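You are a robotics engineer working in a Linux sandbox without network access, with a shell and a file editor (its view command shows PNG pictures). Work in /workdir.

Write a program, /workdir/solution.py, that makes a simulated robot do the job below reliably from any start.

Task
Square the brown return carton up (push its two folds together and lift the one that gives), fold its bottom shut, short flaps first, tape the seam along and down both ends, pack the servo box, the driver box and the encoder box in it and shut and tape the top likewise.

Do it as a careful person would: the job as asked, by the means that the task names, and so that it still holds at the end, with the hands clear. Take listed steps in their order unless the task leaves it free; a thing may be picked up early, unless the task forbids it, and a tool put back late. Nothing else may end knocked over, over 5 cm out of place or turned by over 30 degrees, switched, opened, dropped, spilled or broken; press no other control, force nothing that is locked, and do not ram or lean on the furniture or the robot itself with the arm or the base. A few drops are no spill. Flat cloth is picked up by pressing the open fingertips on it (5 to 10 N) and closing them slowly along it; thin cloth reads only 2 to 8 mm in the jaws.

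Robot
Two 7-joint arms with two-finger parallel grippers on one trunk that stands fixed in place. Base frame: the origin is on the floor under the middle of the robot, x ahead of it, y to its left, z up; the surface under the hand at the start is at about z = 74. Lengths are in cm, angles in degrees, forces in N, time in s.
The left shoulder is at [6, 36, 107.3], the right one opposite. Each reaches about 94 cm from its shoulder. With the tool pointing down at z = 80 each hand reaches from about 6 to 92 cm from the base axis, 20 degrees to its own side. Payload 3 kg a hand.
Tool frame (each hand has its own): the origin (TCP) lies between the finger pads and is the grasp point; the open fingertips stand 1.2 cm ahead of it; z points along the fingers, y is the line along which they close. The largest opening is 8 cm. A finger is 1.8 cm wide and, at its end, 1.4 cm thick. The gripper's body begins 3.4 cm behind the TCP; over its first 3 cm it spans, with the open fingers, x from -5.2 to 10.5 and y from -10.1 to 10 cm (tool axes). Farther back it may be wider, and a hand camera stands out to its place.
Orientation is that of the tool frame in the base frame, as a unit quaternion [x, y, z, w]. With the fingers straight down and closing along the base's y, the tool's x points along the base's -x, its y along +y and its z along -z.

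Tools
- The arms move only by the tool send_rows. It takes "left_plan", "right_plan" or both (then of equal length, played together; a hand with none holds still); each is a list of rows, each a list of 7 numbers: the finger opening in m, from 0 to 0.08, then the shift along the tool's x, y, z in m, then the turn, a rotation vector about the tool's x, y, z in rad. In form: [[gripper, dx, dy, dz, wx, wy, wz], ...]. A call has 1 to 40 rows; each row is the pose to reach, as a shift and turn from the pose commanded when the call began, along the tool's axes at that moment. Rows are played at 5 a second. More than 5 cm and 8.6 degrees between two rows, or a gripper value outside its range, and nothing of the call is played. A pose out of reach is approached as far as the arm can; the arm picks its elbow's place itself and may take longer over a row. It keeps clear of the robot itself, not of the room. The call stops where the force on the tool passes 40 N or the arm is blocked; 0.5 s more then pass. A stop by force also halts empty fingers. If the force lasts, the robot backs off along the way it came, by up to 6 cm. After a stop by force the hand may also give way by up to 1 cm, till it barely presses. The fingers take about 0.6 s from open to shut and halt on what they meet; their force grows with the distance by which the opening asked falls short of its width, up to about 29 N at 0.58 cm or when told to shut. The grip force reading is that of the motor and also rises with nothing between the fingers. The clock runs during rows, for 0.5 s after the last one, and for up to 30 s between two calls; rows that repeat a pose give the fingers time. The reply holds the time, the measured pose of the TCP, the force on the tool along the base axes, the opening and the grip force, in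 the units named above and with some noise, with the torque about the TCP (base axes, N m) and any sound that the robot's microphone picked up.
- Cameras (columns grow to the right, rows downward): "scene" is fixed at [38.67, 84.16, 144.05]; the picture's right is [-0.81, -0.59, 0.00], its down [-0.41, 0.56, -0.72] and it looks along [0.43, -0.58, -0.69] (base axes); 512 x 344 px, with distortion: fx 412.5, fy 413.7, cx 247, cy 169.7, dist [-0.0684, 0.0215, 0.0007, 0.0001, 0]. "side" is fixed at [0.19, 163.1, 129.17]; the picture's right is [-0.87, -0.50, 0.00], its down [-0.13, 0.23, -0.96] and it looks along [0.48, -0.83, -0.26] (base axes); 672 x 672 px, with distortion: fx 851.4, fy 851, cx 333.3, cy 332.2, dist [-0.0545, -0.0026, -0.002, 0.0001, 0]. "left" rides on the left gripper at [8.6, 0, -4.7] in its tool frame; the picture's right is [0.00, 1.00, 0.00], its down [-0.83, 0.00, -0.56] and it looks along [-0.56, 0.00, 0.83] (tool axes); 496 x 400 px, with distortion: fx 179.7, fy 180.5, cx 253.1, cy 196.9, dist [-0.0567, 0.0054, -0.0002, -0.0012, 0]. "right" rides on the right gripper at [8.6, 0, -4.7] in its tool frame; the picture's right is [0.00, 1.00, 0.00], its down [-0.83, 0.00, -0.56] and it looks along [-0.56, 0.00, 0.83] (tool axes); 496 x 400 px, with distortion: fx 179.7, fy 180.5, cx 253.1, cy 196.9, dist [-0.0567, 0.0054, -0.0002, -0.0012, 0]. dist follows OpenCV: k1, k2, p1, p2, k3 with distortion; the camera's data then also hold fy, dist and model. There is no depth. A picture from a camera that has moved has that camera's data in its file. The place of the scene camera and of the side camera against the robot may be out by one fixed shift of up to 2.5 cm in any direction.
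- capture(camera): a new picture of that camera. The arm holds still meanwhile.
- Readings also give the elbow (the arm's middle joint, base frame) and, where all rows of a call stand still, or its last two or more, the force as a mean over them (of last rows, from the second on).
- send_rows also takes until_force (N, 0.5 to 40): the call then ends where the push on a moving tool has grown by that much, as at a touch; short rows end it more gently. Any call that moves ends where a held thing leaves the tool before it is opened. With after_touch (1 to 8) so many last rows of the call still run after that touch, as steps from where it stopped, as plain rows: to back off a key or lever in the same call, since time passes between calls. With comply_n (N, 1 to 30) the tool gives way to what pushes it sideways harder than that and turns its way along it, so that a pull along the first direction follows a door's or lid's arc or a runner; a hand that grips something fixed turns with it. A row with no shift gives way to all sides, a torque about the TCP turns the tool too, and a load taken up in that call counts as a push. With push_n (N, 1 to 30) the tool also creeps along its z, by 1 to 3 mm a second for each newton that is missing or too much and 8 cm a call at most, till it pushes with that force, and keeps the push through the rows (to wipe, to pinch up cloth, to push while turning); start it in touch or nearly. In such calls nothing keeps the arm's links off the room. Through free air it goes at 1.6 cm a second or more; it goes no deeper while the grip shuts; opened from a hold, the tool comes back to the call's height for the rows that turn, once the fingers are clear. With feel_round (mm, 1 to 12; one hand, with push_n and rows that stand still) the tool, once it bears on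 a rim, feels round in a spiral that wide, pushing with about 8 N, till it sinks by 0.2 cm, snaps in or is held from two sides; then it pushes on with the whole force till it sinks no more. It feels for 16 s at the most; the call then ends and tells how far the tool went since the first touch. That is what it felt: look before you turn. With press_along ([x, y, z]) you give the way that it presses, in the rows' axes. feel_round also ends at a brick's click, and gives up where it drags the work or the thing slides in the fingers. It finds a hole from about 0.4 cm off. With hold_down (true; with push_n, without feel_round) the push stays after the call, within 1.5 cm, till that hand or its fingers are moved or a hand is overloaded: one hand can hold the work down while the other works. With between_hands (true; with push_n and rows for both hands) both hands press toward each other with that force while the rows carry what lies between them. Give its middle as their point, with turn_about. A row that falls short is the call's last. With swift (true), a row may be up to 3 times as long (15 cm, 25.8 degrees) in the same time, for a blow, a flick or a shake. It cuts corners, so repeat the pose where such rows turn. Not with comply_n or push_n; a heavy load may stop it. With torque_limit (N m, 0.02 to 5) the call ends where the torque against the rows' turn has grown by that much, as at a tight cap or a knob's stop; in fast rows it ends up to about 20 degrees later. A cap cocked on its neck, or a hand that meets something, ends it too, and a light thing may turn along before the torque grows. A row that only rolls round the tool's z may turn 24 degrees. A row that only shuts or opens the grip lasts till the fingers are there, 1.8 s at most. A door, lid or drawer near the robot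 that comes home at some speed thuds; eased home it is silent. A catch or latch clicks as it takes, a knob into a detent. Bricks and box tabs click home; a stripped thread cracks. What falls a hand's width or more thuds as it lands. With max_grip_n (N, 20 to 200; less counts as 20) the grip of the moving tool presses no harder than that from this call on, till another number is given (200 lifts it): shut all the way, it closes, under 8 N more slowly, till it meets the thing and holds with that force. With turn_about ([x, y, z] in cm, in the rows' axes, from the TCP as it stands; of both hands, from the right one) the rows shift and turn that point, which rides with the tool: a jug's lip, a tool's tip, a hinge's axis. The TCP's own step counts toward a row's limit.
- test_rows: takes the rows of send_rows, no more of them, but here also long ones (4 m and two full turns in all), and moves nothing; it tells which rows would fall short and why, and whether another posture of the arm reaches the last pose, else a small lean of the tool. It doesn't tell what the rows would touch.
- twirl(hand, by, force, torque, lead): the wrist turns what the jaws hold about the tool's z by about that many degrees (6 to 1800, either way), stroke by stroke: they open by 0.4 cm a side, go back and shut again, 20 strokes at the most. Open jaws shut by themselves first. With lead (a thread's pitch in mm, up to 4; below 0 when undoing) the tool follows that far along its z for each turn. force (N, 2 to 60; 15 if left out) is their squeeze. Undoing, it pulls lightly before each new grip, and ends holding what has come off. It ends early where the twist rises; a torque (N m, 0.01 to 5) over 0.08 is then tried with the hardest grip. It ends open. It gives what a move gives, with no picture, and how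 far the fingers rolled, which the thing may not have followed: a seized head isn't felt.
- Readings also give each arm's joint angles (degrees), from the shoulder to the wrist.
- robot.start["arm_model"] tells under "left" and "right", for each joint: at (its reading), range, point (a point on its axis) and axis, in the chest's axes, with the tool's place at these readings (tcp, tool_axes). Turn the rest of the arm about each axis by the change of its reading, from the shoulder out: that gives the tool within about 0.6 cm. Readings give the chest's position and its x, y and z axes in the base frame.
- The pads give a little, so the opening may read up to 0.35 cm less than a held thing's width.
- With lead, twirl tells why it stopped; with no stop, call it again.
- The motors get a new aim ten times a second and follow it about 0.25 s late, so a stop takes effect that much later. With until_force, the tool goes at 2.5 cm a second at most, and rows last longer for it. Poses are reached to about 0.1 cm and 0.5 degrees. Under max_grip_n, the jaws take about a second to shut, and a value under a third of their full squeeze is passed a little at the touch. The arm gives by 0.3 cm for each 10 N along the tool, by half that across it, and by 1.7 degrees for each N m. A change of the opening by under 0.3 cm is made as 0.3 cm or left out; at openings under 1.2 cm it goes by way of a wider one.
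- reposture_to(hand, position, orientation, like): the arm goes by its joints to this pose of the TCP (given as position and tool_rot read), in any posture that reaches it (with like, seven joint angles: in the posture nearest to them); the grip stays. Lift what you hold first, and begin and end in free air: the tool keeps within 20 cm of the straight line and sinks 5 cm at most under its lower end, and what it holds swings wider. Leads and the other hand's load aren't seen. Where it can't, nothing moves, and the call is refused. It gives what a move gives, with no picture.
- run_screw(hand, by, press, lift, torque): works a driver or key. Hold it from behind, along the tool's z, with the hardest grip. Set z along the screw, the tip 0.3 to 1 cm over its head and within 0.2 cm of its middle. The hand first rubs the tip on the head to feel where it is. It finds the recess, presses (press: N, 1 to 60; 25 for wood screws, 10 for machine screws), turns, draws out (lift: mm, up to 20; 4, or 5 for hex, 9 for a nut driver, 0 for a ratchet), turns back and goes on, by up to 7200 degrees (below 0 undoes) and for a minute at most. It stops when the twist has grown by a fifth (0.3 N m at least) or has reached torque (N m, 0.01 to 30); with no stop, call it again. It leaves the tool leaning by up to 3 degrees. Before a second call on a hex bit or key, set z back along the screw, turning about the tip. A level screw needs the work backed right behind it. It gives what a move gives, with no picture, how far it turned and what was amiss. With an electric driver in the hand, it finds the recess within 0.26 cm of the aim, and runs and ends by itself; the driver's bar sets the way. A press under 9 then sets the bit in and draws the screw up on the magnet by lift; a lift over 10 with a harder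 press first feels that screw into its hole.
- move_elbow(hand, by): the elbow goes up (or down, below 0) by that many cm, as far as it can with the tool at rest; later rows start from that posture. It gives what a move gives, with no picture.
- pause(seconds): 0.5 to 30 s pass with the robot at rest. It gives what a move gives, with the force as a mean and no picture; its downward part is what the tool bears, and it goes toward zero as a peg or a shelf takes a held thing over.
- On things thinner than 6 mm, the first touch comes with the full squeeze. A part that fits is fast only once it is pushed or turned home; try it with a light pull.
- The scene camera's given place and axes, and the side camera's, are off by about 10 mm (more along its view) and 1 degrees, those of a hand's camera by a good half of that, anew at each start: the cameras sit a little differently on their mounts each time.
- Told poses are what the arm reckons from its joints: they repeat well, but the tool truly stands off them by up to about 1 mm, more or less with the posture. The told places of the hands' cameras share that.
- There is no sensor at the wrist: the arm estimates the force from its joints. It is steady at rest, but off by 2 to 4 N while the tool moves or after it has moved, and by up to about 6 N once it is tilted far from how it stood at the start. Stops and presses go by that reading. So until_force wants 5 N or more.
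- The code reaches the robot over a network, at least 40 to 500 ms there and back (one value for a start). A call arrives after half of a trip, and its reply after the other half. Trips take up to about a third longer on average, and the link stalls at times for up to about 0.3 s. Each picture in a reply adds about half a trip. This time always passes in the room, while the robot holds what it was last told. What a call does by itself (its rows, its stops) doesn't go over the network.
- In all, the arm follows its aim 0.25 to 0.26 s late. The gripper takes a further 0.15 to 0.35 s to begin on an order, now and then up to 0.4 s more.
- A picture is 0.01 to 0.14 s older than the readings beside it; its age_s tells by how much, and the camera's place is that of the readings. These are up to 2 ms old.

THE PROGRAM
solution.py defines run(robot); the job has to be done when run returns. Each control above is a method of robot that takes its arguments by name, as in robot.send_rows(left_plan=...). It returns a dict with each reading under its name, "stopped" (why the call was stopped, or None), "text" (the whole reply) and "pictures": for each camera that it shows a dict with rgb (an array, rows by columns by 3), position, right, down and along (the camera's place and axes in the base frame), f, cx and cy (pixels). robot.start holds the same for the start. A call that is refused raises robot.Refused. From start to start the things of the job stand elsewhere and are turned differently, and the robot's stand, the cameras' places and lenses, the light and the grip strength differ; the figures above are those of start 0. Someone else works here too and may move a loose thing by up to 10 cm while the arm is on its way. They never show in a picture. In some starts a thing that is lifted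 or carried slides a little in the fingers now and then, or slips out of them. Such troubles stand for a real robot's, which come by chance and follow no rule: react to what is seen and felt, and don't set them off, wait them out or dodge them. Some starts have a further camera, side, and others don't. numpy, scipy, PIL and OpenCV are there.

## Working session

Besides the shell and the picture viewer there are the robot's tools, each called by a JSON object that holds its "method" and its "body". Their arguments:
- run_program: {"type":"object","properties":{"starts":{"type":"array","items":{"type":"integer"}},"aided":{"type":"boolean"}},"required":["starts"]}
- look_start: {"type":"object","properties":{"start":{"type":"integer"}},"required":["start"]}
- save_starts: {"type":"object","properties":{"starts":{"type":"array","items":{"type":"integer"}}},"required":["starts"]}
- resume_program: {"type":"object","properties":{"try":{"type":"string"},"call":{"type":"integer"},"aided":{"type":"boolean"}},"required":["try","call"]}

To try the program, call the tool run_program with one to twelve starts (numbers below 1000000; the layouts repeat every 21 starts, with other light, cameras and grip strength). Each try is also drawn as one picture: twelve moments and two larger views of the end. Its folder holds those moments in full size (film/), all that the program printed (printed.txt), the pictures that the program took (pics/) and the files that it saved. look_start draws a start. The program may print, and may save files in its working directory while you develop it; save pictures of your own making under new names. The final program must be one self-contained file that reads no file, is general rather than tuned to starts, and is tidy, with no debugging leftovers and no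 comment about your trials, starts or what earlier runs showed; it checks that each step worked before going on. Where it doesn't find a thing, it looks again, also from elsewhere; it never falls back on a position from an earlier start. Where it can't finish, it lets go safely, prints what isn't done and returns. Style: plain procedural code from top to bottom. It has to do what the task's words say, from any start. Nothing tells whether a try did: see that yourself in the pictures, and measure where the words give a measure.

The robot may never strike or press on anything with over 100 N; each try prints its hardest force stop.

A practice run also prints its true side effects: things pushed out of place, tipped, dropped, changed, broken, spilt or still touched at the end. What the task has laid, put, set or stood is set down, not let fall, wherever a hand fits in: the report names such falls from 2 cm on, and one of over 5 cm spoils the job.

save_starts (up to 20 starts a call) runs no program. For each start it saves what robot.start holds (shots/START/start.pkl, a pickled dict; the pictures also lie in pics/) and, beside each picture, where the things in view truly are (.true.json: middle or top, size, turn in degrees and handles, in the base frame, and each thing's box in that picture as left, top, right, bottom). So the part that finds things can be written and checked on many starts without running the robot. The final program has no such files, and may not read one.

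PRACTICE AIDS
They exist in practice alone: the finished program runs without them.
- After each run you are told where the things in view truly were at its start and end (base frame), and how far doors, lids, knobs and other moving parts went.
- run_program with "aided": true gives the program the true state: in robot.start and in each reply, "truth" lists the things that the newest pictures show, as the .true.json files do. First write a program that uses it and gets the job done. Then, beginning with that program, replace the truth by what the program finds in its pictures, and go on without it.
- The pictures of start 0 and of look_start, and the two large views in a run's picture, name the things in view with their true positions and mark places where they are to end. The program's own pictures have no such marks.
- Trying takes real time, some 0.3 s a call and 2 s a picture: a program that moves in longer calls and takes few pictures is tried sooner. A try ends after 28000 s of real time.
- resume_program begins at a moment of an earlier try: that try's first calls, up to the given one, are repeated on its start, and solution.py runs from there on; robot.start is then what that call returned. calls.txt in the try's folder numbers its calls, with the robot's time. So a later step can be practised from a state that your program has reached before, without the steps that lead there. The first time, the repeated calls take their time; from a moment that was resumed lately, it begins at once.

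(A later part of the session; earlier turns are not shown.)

{"method": "resume_program", "body": {"try": "049_start6", "call": 173, "aided": true}}

```text
start 6: the program ran to its end; ended at 536 s after 31 calls; force stops 0; side effects: none; picture: runs/051_start6/film.png
truly, at the start (base frame, cm): brown return carton middle [73.8, 34.0, 74.2], turned -99.0 degrees; servo box middle [65.6, 67.5, 76.1], turned 174.0 degrees; brown return carton inside top [69.9, 34.6, 81.3], turned -99.0 degrees; driver box middle [84.7, 67.3, 75.5], turned -116.0 degrees; encoder box middle [74.3, -18.6, 75.7], turned 60.0 degrees; brown return carton right bottom flap middle [63.5, 18.5, 74.4], turned to -0.0 degrees (shut 90.0, open 0.0); brown return carton back bottom flap middle [63.5, 21.5, 75.1], turned to 0.0 degrees (shut 90.0, open 0.0); brown return carton back wall middle [71.6, 20.2, 75.1], turned to 178.0 degrees (shut 90.0, open 0.0); brown return carton back top flap middle [79.6, 18.9, 75.1], turned to 0.0 degrees (shut 90.0, open 0.0); brown return carton front bottom flap middle [65.8, 35.3, 74.2], turned to 0.0 degrees (shut 90.0, open 0.0); red tape gun middle [82.2, -1.8, 76.9], turned 3.0 degrees; brown return carton left bottom flap middle [66.6, 38.2, 74.8], turned to 0.0 degrees (shut 90.0, open 0.0)
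truly, at the end (base frame, cm): brown return carton middle [73.4, 17.1, 78.7], turned -93.0 degrees; servo box middle [66.7, 23.5, 76.8], turned -2.0 degrees; brown return carton inside top [66.2, 17.4, 74.8], turned -93.0 degrees; driver box middle [84.7, 67.3, 75.5], turned -116.0 degrees; encoder box middle [63.0, -18.4, 75.7], turned 0.0 degrees; brown return carton left top flap middle [66.7, 30.5, 84.4], turned to -64.7 degrees (shut 90.0, open 0.0); brown return carton right top flap middle [65.7, 3.7, 84.4], turned to -66.0 degrees (shut 90.0, open 0.0); brown return carton left wall middle [66.7, 27.3, 78.7], turned to 87.6 degrees (shut 90.0, open 0.0); brown return carton back top flap middle [56.2, 17.3, 85.4], turned to -53.7 degrees (shut 90.0, open 0.0); brown return carton right wall middle [65.7, 6.9, 78.7], turned to 87.6 degrees (shut 90.0, open 0.0); brown return carton left bottom flap middle [66.6, 23.7, 74.6], turned to 89.9 degrees (shut 90.0, open 0.0); brown return carton back wall middle [59.0, 17.2, 78.7], turned to 92.4 degrees (shut 90.0, open 0.0); brown return carton front top flap middle [76.1, 17.0, 85.6], turned to -50.1 degrees (shut 90.0, open 0.0); red tape gun middle [79.3, -7.9, 76.9], turned 1.0 degrees; brown return carton back bottom flap middle [62.6, 17.0, 74.2], turned to 90.2 degrees (shut 90.0, open 0.0); brown return carton right bottom flap middle [65.8, 10.5, 74.6], turned to 89.9 degrees (shut 90.0, open 0.0)
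truly, parts that move: brown return carton right bottom flap turns from 90 (shut) to 0 (open) degrees: -0 at the start, -0 to 89.9 on the way, 89.9 at the end; brown return carton back bottom flap turns from 90 (shut) to 0 (open) degrees: 0 at the start, 0 to 90.2 on the way, 90.2 at the end; brown return carton back wall turns from 90 (shut) to 0 (open) degrees: 178 at the start, 92.4 to 178 on the way, 92.4 at the end; brown return carton back top flap turns from 90 (shut) to 0 (open) degrees: 0 at the start, -103.4 to 0.8 on the way, -53.7 at the end; brown return carton front bottom flap turns from 90 (shut) to 0 (open) degrees: 0 at the start, 0 to 90.2 on the way, 90.1 at the end; brown return carton left bottom flap turns from 90 (shut) to 0 (open) degrees: 0 at the start, 0 to 89.9 on the way, 89.9 at the end; brown return carton left top flap turns from 90 (shut) to 0 (open) degrees: -64.8 at the start, -64.8 to -64.7 on the way, -64.7 at the end; brown return carton right top flap turns from 90 (shut) to 0 (open) degrees: -66.1 at the start, -66.1 to -66 on the way, -66 at the end
#### spread2 (call 183, t=484) C73.4,17.7,78.7_y-92_t90 bb=90 bt=-54 fb=90 ft=-50 lb=90 lt=-65 lw=88 rb=90 rt=-66
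#### servo (call 202, t=534) C73.4,17.1,78.7_y-93_t90 bb=90 bt=-54 ft=-50 lb=90 lt=-65 lw=88 rb=90 rt=-66
```

```bash
cd /workdir; dev/lg 60 | cut -c1-170
```

```text
174 find_carton:815 L66.0,24.0,107.1 F0,-0,-0 q-103,-65,81 R57.0,-4.1,104.0 F0,-1,4 q7,12,26 | C73.2,17.7,78.7_y-92_t90 bb=90 fb=90 lb=90 lt=-65 lw=88 rb=90 rt=-66  
   carton top [66.01 17.66  0.  ] 88.0
177 rest_both:225 L58.1,46.0,106.0 F1,-2,1 q-111,-64,76 R56.0,-18.0,106.1 F2,2,-1 |   
178 raise_elbow:210 L58.0,46.0,106.0 F0,-1,-1 R56.1,-18.0,106.0 F0,2,0 |   
179 spread_far_flap:596 L71.0,22.1,90.0 F1,-0,0 q-7,45,25 | fb=90  
180 spread_far_flap:596 R61.2,13.4,90.0 F-1,0,3 |   
181 spread_far_flap:597 L77.0,21.9,84.4 F8,-1,8 q-6,49,22 R55.3,13.7,84.0 F-7,-3,8 q25,46,24 | C73.3,17.8,78.7_y-92_t90 bt=-103 ft=-96  
182 spread_far_flap:598 L75.4,21.9,89.2 F-0,2,-1 q-4,53,23 R56.9,13.6,89.2 F0,-1,1 | C73.4,17.7,78.7_y-92_t90 bt=-54 ft=-50  
183 spread_far_flap:599 L75.4,22.0,96.2 F1,0,-0 q-3,50,24 R56.9,13.6,96.1 F0,-1,0 q28,32,21 |   
#### spread2
184 find_carton:815 L66.0,23.9,107.0 F-1,-1,0 R57.0,-4.0,103.9 F-1,1,0 q3,12,31 |   
   carton top [66.21 17.66  0.  ] 88.0
187 rest_both:225 L57.9,46.0,105.9 F1,-1,-0 R55.9,-18.0,106.1 F-1,-2,2 q-4,-2,23 |   
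188 raise_elbow:210 L57.9,46.0,105.9 F1,-0,-0 R56.0,-17.9,106.0 F0,-0,2 |   
189 find_box:789 L65.6,67.5,90.0 F1,-0,-1 |   
191 close_on_box:251 L65.9,67.5,83.4 F0,-0,0 o7.01 | lb=90  
192 close_on_box:252 L65.8,67.5,78.3 F0,-1,-0 o7.01 |   
193 set_jaws:184 L65.8,67.4,78.2 F0,-2,-1 o5.14 | [servo_65.7,67.5,76.1_y174_t0]  
194 pack:319 L65.9,67.5,79.2 F0,-1,-3 o5.14 | [servo_65.7,67.6,77.1_y174_t0]  
195 pack:320 L66.4,23.7,93.3 F-1,2,-4 o5.14 | bb=90 fb=90 ft=-50 [servo_66.7,24.5,91.3_y3_t20]  
196 pack:320 L66.4,22.5,93.3 F0,1,-4 o5.14 | [servo_66.7,23.3,91.3_y-2_t22]  
197 pack:321 L66.4,22.4,81.1 F-0,-0,-4 o5.14 | [servo_66.7,23.3,79.1_y-2_t22]  
198 pack:322 L66.4,22.5,79.7 F1,0,-2 o5.14 | [servo_66.7,23.4,77.7_y-2_t22]  
199 set_jaws:184 L66.4,22.5,79.7 F1,-0,-0 o5.82 | C73.4,17.1,78.7_y-93_t90 [servo_66.7,23.5,76.8_y-2_t0]  
200 pack:324 L66.2,22.2,82.5 F0,0,-1 o5.82 |   
201 pack:325 L66.2,22.2,94.5 F-0,-0,-1 o5.82 |   
202 rest:219 L57.9,46.0,106.0 F0,-0,-1 |   
#### servo
```

```bash
cd /workdir; dev/go driver tape2 202
```

```text
(no output)
```

{"method": "resume_program", "body": {"try": "051_start6", "call": 202, "aided": true}}

```text
start 6: the program ran to its end; ended at 756 s after 83 calls; force stops 1, the hardest at 44 N; side effects: pk carton left top is still touched; pk gun is still touched; pk carton front top is still touched; picture: runs/052_start6/film.png
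truly, at the start (base frame, cm): brown return carton middle [73.8, 34.0, 74.2], turned -99.0 degrees; servo box middle [65.6, 67.5, 76.1], turned 174.0 degrees; brown return carton inside top [69.9, 34.6, 81.3], turned -99.0 degrees; driver box middle [84.7, 67.3, 75.5], turned -116.0 degrees; encoder box middle [74.3, -18.6, 75.7], turned 60.0 degrees; brown return carton right bottom flap middle [63.5, 18.5, 74.4], turned to -0.0 degrees (shut 90.0, open 0.0); brown return carton back bottom flap middle [63.5, 21.5, 75.1], turned to 0.0 degrees (shut 90.0, open 0.0); brown return carton back wall middle [71.6, 20.2, 75.1], turned to 178.0 degrees (shut 90.0, open 0.0); brown return carton back top flap middle [79.6, 18.9, 75.1], turned to 0.0 degrees (shut 90.0, open 0.0); brown return carton front bottom flap middle [65.8, 35.3, 74.2], turned to 0.0 degrees (shut 90.0, open 0.0); red tape gun middle [82.2, -1.8, 76.9], turned 3.0 degrees; brown return carton left bottom flap middle [66.6, 38.2, 74.8], turned to 0.0 degrees (shut 90.0, open 0.0)
truly, at the end (base frame, cm): brown return carton middle [71.2, 16.9, 78.7], turned -93.0 degrees; brown return carton inside top [64.1, 17.3, 74.8], turned -93.0 degrees; driver box middle [64.4, 11.1, 76.2], turned -4.0 degrees; encoder box middle [64.5, 16.4, 76.2], turned 176.0 degrees; brown return carton left top flap middle [64.5, 24.5, 85.1], turned to 53.0 degrees (shut 90.0, open 0.0); red tape gun middle [70.3, -22.1, 104.0], turned 1.0 degrees; brown return carton left wall middle [64.6, 27.3, 78.7], turned to 88.5 degrees (shut 90.0, open 0.0); brown return carton front top flap middle [71.2, 16.9, 86.9], turned to -0.1 degrees (shut 90.0, open 0.0); brown return carton back top flap middle [54.2, 17.5,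 85.7], turned to -48.5 degrees (shut 90.0, open 0.0); brown return carton back wall middle [56.9, 17.4, 78.7], turned to 91.5 degrees (shut 90.0, open 0.0); brown return carton front bottom flap middle [67.7, 17.1, 74.2], turned to 90.0 degrees (shut 90.0, open 0.0); brown return carton right top flap middle [63.6, 9.6, 85.3], turned to 47.3 degrees (shut 90.0, open 0.0); brown return carton back bottom flap middle [60.4, 17.2, 74.2], turned to 90.0 degrees (shut 90.0, open 0.0); brown return carton right bottom flap middle [63.6, 10.6, 74.5], turned to 89.7 degrees (shut 90.0, open 0.0); brown return carton right wall middle [63.5, 7.0, 78.7], turned to 88.5 degrees (shut 90.0, open 0.0); carton leaflet middle [104.0, 34.4, 87.3], turned -93.0 degrees
truly, parts that move: brown return carton right bottom flap turns from 90 (shut) to 0 (open) degrees: -0 at the start, -0 to 89.9 on the way, 89.7 at the end; brown return carton back bottom flap turns from 90 (shut) to 0 (open) degrees: 0 at the start, 0 to 90.2 on the way, 90 at the end; brown return carton back wall turns from 90 (shut) to 0 (open) degrees: 178 at the start, 91.5 to 178 on the way, 91.5 at the end; brown return carton back top flap turns from 90 (shut) to 0 (open) degrees: 0 at the start, -103.4 to 0.8 on the way, -48.5 at the end; brown return carton front bottom flap turns from 90 (shut) to 0 (open) degrees: 0 at the start, 0 to 90.2 on the way, 90 at the end; brown return carton left bottom flap turns from 90 (shut) to 0 (open) degrees: 0 at the start, 0 to 89.9 on the way, 89.7 at the end; brown return carton left top flap turns from 90 (shut) to 0 (open) degrees: -64.8 at the start, -64.8 to 108.2 on the way, 53 at the end; brown return carton right top flap turns from 90 (shut) to 0 (open) degrees: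 -66.1 at the start, -66.1 to 107.4 on the way, 47.3 at the end
#### driver (call 236, t=627) C73.4,17.1,78.7_y-93_t90 bt=-54 fb=90 ft=-50 lb=90 lt=-65 lw=88 rb=90 rt=-66
#### encoder (call 253, t=670) C73.4,17.1,78.7_y-93_t90 bb=90 bt=-54 ft=-50 lb=90 lt=-65 lw=88 rb=90 rt=-66
#### short2 (call 260, t=691) C73.4,17.2,78.7_y-93_t90 bb=90 bt=-54 fb=90 ft=-50 lb=90 lt=50 lw=88 rb=90 rt=47
#### long2 (call 271, t=724) C71.2,16.9,78.7_y-93_t90 bb=90 bt=-48 fb=90 ft=8 lb=90 lt=80 lw=88 rb=90 rt=61
TROUBLE stopped in row 10 (left hand): the force on the tool passed its limit at 44 N (the readings are from after the stop); the commanded pose is now the measured one
```

```bash
cd /workdir; dev/lg 150 | grep -v "rest\|find_\|raise_" | sed -e 's/ [bflr]b=90//g' | cut -c1-150
```

```text
   carton top [66.21 17.18  0.  ] 87.0
215 close_on_box:251 L84.3,66.8,81.6 F1,1,-2 o6.40 | lw=88  
216 close_on_box:252 L84.3,66.8,76.6 F0,1,1 o6.40 |   
217 set_jaws:184 L84.3,66.8,76.5 F0,1,1 o4.72 | [drive_84.6,67.3,75.5_y-116_t0]  
218 shift_box:270 L64.5,67.0,77.7 F1,-1,-1 o4.72 q-66,52,31 | [drive_65.0,67.2,76.6_y180_t8]  
219 shift_box:271 L64.4,67.1,76.8 F1,1,2 o4.70 q-65,53,30 | [drive_65.0,67.2,75.8_y180_t7]  
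220 set_jaws:184 L64.4,67.0,76.7 F1,-0,0 o6.42 q-65,53,29 | [drive_65.0,67.3,75.5_y180_t0]  
221 shift_box:273 L64.4,67.0,84.7 F1,-1,-2 o6.42 q-74,45,41 |   
224 close_on_box:251 L65.3,67.3,82.1 F1,-0,0 o6.40 q-42,48,20 |  
225 close_on_box:252 L65.3,67.3,77.0 F0,-0,0 o6.40 |   
226 set_jaws:184 L65.2,67.3,77.0 F0,-0,0 o4.50 | [drive_64.9,67.3,75.5_y180_t0]  
227 pack:319 L65.3,67.3,78.0 F-1,-1,-1 o4.50 | [drive_64.9,67.3,76.5_y180_t0]  
228 pack:320 L66.2,15.1,93.4 F-0,-1,-2 o4.50 q-47,45,66 | [drive_66.5,14.5,92.0_y6_t26]  
229 pack:320 L66.2,12.1,93.4 F0,-1,-2 o4.50 q-44,47,65 | [drive_66.5,11.5,92.0_y-3_t25]  
230 pack:321 L66.1,11.9,80.8 F1,-1,-0 o4.50 q-32,56,49 | [drive_66.5,11.3,79.4_y-3_t25]  
231 pack:322 L66.2,12.0,79.7 F-1,-1,9 o4.50 q-30,56,47 | [drive_66.6,11.4,78.3_y-3_t24]  
232 set_jaws:184 L66.2,12.0,79.7 F0,-1,1 o5.20 q-30,56,47 | [drive_66.5,11.1,76.2_y-3_t0]  
233 pack:324 L66.0,12.4,82.1 F-0,-2,-1 o5.20 q-34,55,51 |   
234 pack:325 L66.0,12.5,94.2 F0,-1,-0 o5.20 q-45,46,67 |   
#### driver
   carton top [66.21 17.18  0.  ] 87.0
243 close_on_box:251 R63.2,-18.3,82.4 F-2,-1,3 o6.75 |   
244 close_on_box:252 R63.3,-18.3,77.4 F-1,0,1 o6.75 |   
245 set_jaws:184 R63.3,-18.3,77.4 F-2,-0,1 o4.91 | [encod_63.0,-18.3,75.7_y0_t0]  
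246 pack:319 R63.2,-18.3,78.4 F-0,-0,-2 o4.91 | [encod_63.0,-18.3,76.7_y0_t0]  
247 pack:320 R66.5,16.3,93.4 F0,1,-1 o4.91 q28,56,26 | [encod_66.7,16.2,91.6_y177_t2]  
248 pack:321 R66.4,16.3,81.5 F-0,1,0 o4.91 q30,66,23 | [encod_66.6,16.3,79.7_y177_t2]  
249 pack:322 R66.5,16.4,80.0 F0,-1,2 o4.91 q30,68,23 | [encod_66.7,16.3,78.3_y177_t2]  
250 set_jaws:184 R66.5,16.4,80.0 F0,-1,3 o5.62 q30,68,23 | [encod_66.7,16.3,76.3_y177_t4]  
251 pack:324 R66.2,16.4,83.0 F-0,-3,0 o5.62 q30,64,24 |   
252 pack:325 R66.3,16.4,94.9 F1,-1,1 o5.62 q29,55,26 |   
#### encoder
   carton top [66.21 17.18  0.  ] 87.0
257 fold_short_flaps:534 L67.5,40.9,81.9 F0,-1,-1 R65.0,-6.3,81.9 F-1,-2,1 |   
258 fold_short_flaps:535 L67.0,28.5,81.8 F3,-1,4 R65.6,6.0,81.8 F-4,-2,7 | C73.4,17.2,78.7_y-93_t90 ft=-50 lt=108 rt=107 [servo_66.8,23.6,76.8_y-2_t0]
259 fold_short_flaps:536 L66.9,29.6,85.3 F0,-2,-2 R65.6,4.8,85.3 F-2,0,1 | lt=50 rt=48  
260 fold_short_flaps:537 L66.9,29.6,93.4 F1,-1,-2 R65.5,4.8,93.3 F-2,0,1 | rt=47  
#### short2
   carton top [66.21 17.28  0.  ] 87.0
264 fold_long_flaps_in_turn:562 L70.5,17.1,91.5 F2,0,-2 q-15,38,37 R54.9,17.9,88.8 F1,0,2 |   
265 fold_long_flaps_in_turn:563 L70.5,17.1,84.6 F0,1,4 q-12,44,33 | C73.5,17.2,78.7_y-92_t90 lt=87 rt=87 [servo_66.9,23.6,76.8_y-2_t0] [drive_66.7,11.
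266 fold_long_flaps_in_turn:564 R61.2,17.4,85.0 F-1,-0,-3 | lt=88  
   limit? right [59.2, 48.8, -14.2, 87.8, -71.8, 31.9, 115.7]
267 fold_long_flaps_in_turn:565 L70.4,17.0,87.4 F0,0,-0 q-14,41,35 R61.2,17.5,85.1 F-1,-1,1 | lt=84 rt=85  
   limit? right [59.2, 48.7, -14.2, 87.8, -71.8, 31.9, 115.7]
268 fold_long_flaps_in_turn:566 L81.9,16.5,86.4 F0,-1,0 q2,70,30 | lt=85  
   limit? right [59.2, 48.8, -14.2, 87.7, -71.8, 31.9, 115.6]
269 fold_long_flaps_in_turn:567 L70.4,17.1,85.6 F-2,1,9 q-7,56,35 | C72.1,16.9,78.7_y-93_t90 bt=-52 ft=66 lt=89 rt=87 [servo_65.5,23.5,76.8_y-4_t0] [d
   limit? right [59.2, 48.8, -14.1, 87.8, -71.6, 32.0, 115.4]
270 fold_long_flaps_in_turn:568 L72.4,16.9,89.3 F0,-0,-1 q-12,46,36 R59.5,17.6,88.2 F2,-1,-1 | C71.2,16.9,78.7_y-93_t90 bt=-48 ft=8 lt=80 rt=61 [servo
271 fold_long_flaps_in_turn:569 L72.5,17.0,95.2 F1,-0,-1 q-13,42,38 R59.5,17.5,94.2 F0,-2,-0 |   
#### long2
   carton top [64.02 17.09  0.  ] 87.0
277 take_gun:346 R75.0,-9.8,82.9 F1,-0,1 o4.99 |  
278 take_gun:347 R75.1,-9.8,77.0 F2,-1,0 o4.99 |   
279 set_jaws:184 R75.0,-9.8,77.0 F2,-1,1 o2.21 | sw16.4,-0.0  
280 tape_seam:702 R75.0,-9.8,79.9 F0,0,-4 o2.21 | sw15.9,-0.0  
281 tape_seam:703 R66.0,-24.0,104.0 F-1,1,-3 o2.21 | sw16.5,-0.0  
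282 press_flaps:621 L64.3,24.7,90.3 F1,-1,-1 q-26,25,32 |   
283 press_flaps:622 L65.1,24.9,86.9 F0,-2,2 q-26,29,33 | lt=54 rt=47 sw16.5,-0.1  stopped in row 10 (left hand): the force on the tool passed its limi
```

```bash
cd /workdir; ls; wc -l src/* dev/*; cat src/a_base.py
```

```text
dev
pics
runs
shots
solution.py
src
start0
view
   227 src/a_base.py
   492 src/c_job.py
   109 dev/aid.py
    28 dev/cam.py
    34 dev/drv.py
    19 dev/e1.py
    10 dev/e10.py
     6 dev/e11.py
    18 dev/e12.py
    18 dev/e13.py
    12 dev/e14.py
    14 dev/e15.py
    17 dev/e16.py
    23 dev/e17.py
    25 dev/e18.py
     8 dev/e19.py
    26 dev/e2.py
    25 dev/e20.py
     7 dev/e21.py
     9 dev/e22.py
    18 dev/e23.py
    24 dev/e3.py
    43 dev/e4.py
    14 dev/e5.py
    33 dev/e6.py
    50 dev/e7.py
    33 dev/e8.py
    43 dev/e9.py
     5 dev/go
    61 dev/kin.py
   247 dev/layouts.pkl
     4 dev/lg
   161 dev/lib0.py
     9 dev/lk.py
     2 dev/mk
     5 dev/off.py
    23 dev/plotlay.py
    20 dev/r1.py
    23 dev/r2.py
    29 dev/r3.py
     8 dev/t.py
    16 dev/v.py
  1998 total
"""Squares up the return carton, tapes its bottom, packs the three boxes and tapes its top.

Lengths are in cm, angles in degrees, forces in N; places are in the base frame.
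A pose is a pair: the place of the TCP and the matrix of the tool's axes.
"""
import math
from types import SimpleNamespace

import cv2
import numpy as np
from scipy.spatial.transform import Rotation

X, Y, Z = np.eye(3)
HANDS = ('left', 'right')
SIDE = {'left': 1, 'right': -1}
SHOULDER = {'left': np.array([6.0, 36.0, 107.3]), 'right': np.array([6.0, -36.0, 107.3])}
REST = {'left': np.array([58.0, 46.0, 106.0]), 'right': np.array([56.0, -18.0, 106.0])}
DOWN = np.diag([-1.0, 1.0, -1.0])
TIP = 1.2                # the fingertips stand this far ahead of the TCP
FINGER_WIDTH, FINGER_THICKNESS = 1.8, 1.4
TABLE = 74.0

# The carton: hinge to hinge, and the thickness of its board.
LENGTH, WIDTH, WALL, FLAP, BOARD = 20.0, 14.0, 9.1, 7.15, 0.37
# Height of the long flaps' hinges; those of the short flaps lie one board lower.
RIM = {'bottom': TABLE + 16.2, 'top': TABLE + 9.3}
FLOOR = TABLE + 0.8
BOXES = {'servo box': (10.5, 5.2, 4.2), 'driver box': (8.5, 4.6, 3.0), 'encoder box': (8.0, 5.0, 3.4)}

now = SimpleNamespace(robot=None, readings={}, pose={}, opening={}, heard=[])


class Trouble(Exception):
    """A step did not work."""


# ------------------------------------------------------------------ geometry

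def sin(degrees):
    return math.sin(math.radians(degrees))


def cos(degrees):
    return math.cos(math.radians(degrees))


def unit(vector):
    return np.asarray(vector, float) / np.linalg.norm(vector)


def turned(axis, degrees):
    return Rotation.from_rotvec(unit(axis) * math.radians(degrees)).as_matrix()


def heading(yaw):
    return np.array([cos(yaw), sin(yaw), 0.0])


def yaw_of(vector):
    return math.degrees(math.atan2(vector[1], vector[0]))


def wrapped(angle, period=360.0):
    return (angle + period / 2) % period - period / 2


def at_height(point, height):
    return np.array([point[0], point[1], height], float)


def tool_axes(fingers, camera_side):
    z = unit(fingers)
    x = unit(camera_side - z * (camera_side @ z))
    return np.column_stack([x, np.cross(z, x), z])


def leaning(wrist_side, lean, camera_side):
    """Tool axes with the fingers down and the wrist leaning over toward wrist_side."""
    return tool_axes(-Z * cos(lean) - wrist_side * sin(lean), camera_side)


def tips_at(point, axes):
    return point - TIP * axes[:, 2], axes


def shifted(pose, shift):
    return pose[0] + shift, pose[1]


def lean_and_spin(hand, pose, wrist=-45.0):
    """Splits the tool's turn into a lean and a spin about the vertical, with the last joint near that angle."""
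    turn = Rotation.from_matrix(pose[1] @ DOWN)
    _, _, z, w = turn.as_quat()
    near = yaw_of(pose[0] - SHOULDER[hand]) + wrist * SIDE[hand]
    spin = near + wrapped(2 * math.degrees(math.atan2(z, w)) - near)
    return (turn * Rotation.from_rotvec(-Z * math.radians(spin))).as_rotvec(), spin


def within_reach(hand, pose):
    place, axes = pose
    flange = place - 21.0 * axes[:, 2] - SHOULDER[hand]
    along = flange @ axes[:, 2]
    aside = np.linalg.norm(flange - along * axes[:, 2])
    wrist = SIDE[hand] * (lean_and_spin(hand, pose)[1] - yaw_of(flange))
    return math.hypot(aside - 8.8, along) < 69.5 and -198 < wrist < 108


# ------------------------------------------------------------------ motion

def take(reply):
    """Keeps the readings and the sounds of a reply."""
    now.readings.update(reply)
    for line in reply['text'].splitlines():
        if line.startswith('heard:'):
            now.heard += [sound.strip() for sound in line[6:].split(',')]
    return reply


def measured(hand):
    return (np.array(now.readings[hand + '_position'], float),
            Rotation.from_quat(now.readings[hand + '_tool_rot']).as_matrix())


def force(hand):
    return np.array(now.readings[hand + '_force'], float)


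def corners(hand, poses):
    """Place, lean and spin, as one vector, of the present pose and of each of the given ones."""
    lean, spin = lean_and_spin(hand, now.pose[hand], now.readings[hand + '_joint angles'][6])
    vectors = [np.r_[now.pose[hand][0], lean, spin]]
    for pose in poses:
        lean, within_range = lean_and_spin(hand, pose)
        change = wrapped(within_range - spin)
        spin = spin + change if abs(change) < 30 else within_range
        vectors.append(np.r_[pose[0], lean, spin])
    return np.array(vectors)


def follow(step=4.0, turn=8.0, until_force=None, **waypoints):
    """Moves the named hands together through their lists of poses; tells whether a touch ended it."""
    ways = {hand: corners(hand, poses) for hand, poses in waypoints.items()}
    legs = np.diff(list(ways.values()), axis=1)
    turns = np.degrees(np.linalg.norm(legs[..., 3:6], axis=2)) + abs(legs[..., 6])
    counts = np.maximum(np.linalg.norm(legs[..., :3], axis=2) / step, turns / turn).max(axis=0)
    counts = np.maximum(1, np.ceil(counts - 1e-6)).astype(int)
    paths = {}
    for hand, way in ways.items():
        rows = np.vstack([np.linspace(way[i], way[i + 1], count + 1)[1:] for i, count in enumerate(counts)])
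        paths[hand] = [(row[:3], Rotation.from_rotvec(row[3:6]).as_matrix() @ turned(Z, row[6]) @ DOWN) for row in rows]
    options = {'until_force': until_force} if until_force else {}
    for first in range(0, counts.sum(), 40):
        plans = {}
        for hand, path in paths.items():
            place, axes = now.pose[hand]
            plans[hand + '_plan'] = [
                [now.opening[hand] / 100, *map(float, axes.T @ (pose[0] - place) / 100),
                 *map(float, Rotation.from_matrix(axes.T @ pose[1]).as_rotvec())] for pose in path[first:first + 40]]
            now.pose[hand] = path[first:first + 40][-1]
        stopped = take(now.robot.send_rows(**plans, **options))['stopped']
        short = [hand for hand in paths if np.linalg.norm(measured(hand)[0] - now.pose[hand][0]) > 2.0]
        if stopped or short:
            now.pose.update({hand: measured(hand) for hand in paths})
            if until_force and stopped:
                return True
            raise Trouble(stopped or 'the %s hand fell short of its place' % short[0])
    return False


def move(hand, *poses, **options):
    return follow(**{hand: poses}, **options)


def move_both(*pairs, **options):
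    follow(left=[pair[0] for pair in pairs], right=[pair[1] for pair in pairs], **options)


def both_shifted(pair, shift):
    return [shifted(pose, shift) for pose in pair]


def set_jaws(hand, opening, max_grip=200):
    now.opening[hand] = opening
    take(now.robot.send_rows(**{hand + '_plan': [[opening / 100, 0, 0, 0, 0, 0, 0]] * 2}, max_grip_n=max_grip))
    return now.readings[hand + '_opening']


def over_the_top(hand, pose, height):
    """Waypoints: straight up, across at that height or more, and down to the pose."""
    now.pose[hand] = measured(hand)
    return [(at_height(place, max(place[2], height)), axes) for place, axes in (now.pose[hand], pose)] + [pose]


def travel(hand, pose, height=102.0):
    move(hand, *over_the_top(hand, pose, height))


def travel_both(pair, height=102.0):
    follow(**{hand: over_the_top(hand, pose, height) for hand, pose in zip(HANDS, pair)})


def raise_elbow(hand):
    """Brings an elbow that has strayed to one side back over the arm."""
    joints = now.readings[hand + '_joint angles']
    if abs(joints[2]) < 20:
        return
    bearing = yaw_of(now.pose[hand][0] - SHOULDER[hand])
    like = [bearing, 25.0, 0.0, 95.0, 0.0, 60.0, SIDE[hand] * (lean_and_spin(hand, now.pose[hand])[1] - bearing)]
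    try:
        take(now.robot.reposture_to(hand=hand, position=now.pose[hand][0].tolist(), like=like,
                                    orientation=Rotation.from_matrix(now.pose[hand][1]).as_quat().tolist()))
    except now.robot.Refused:
        return
    now.pose[hand] = measured(hand)


def rest(hand):
    now.opening[hand] = 8.0
    travel(hand, (REST[hand], DOWN))
    raise_elbow(hand)


def rest_both():
    now.opening.update(left=8.0, right=8.0)
    travel_both([(REST[hand], DOWN) for hand in HANDS])
    for hand in HANDS:
        raise_elbow(hand)
```

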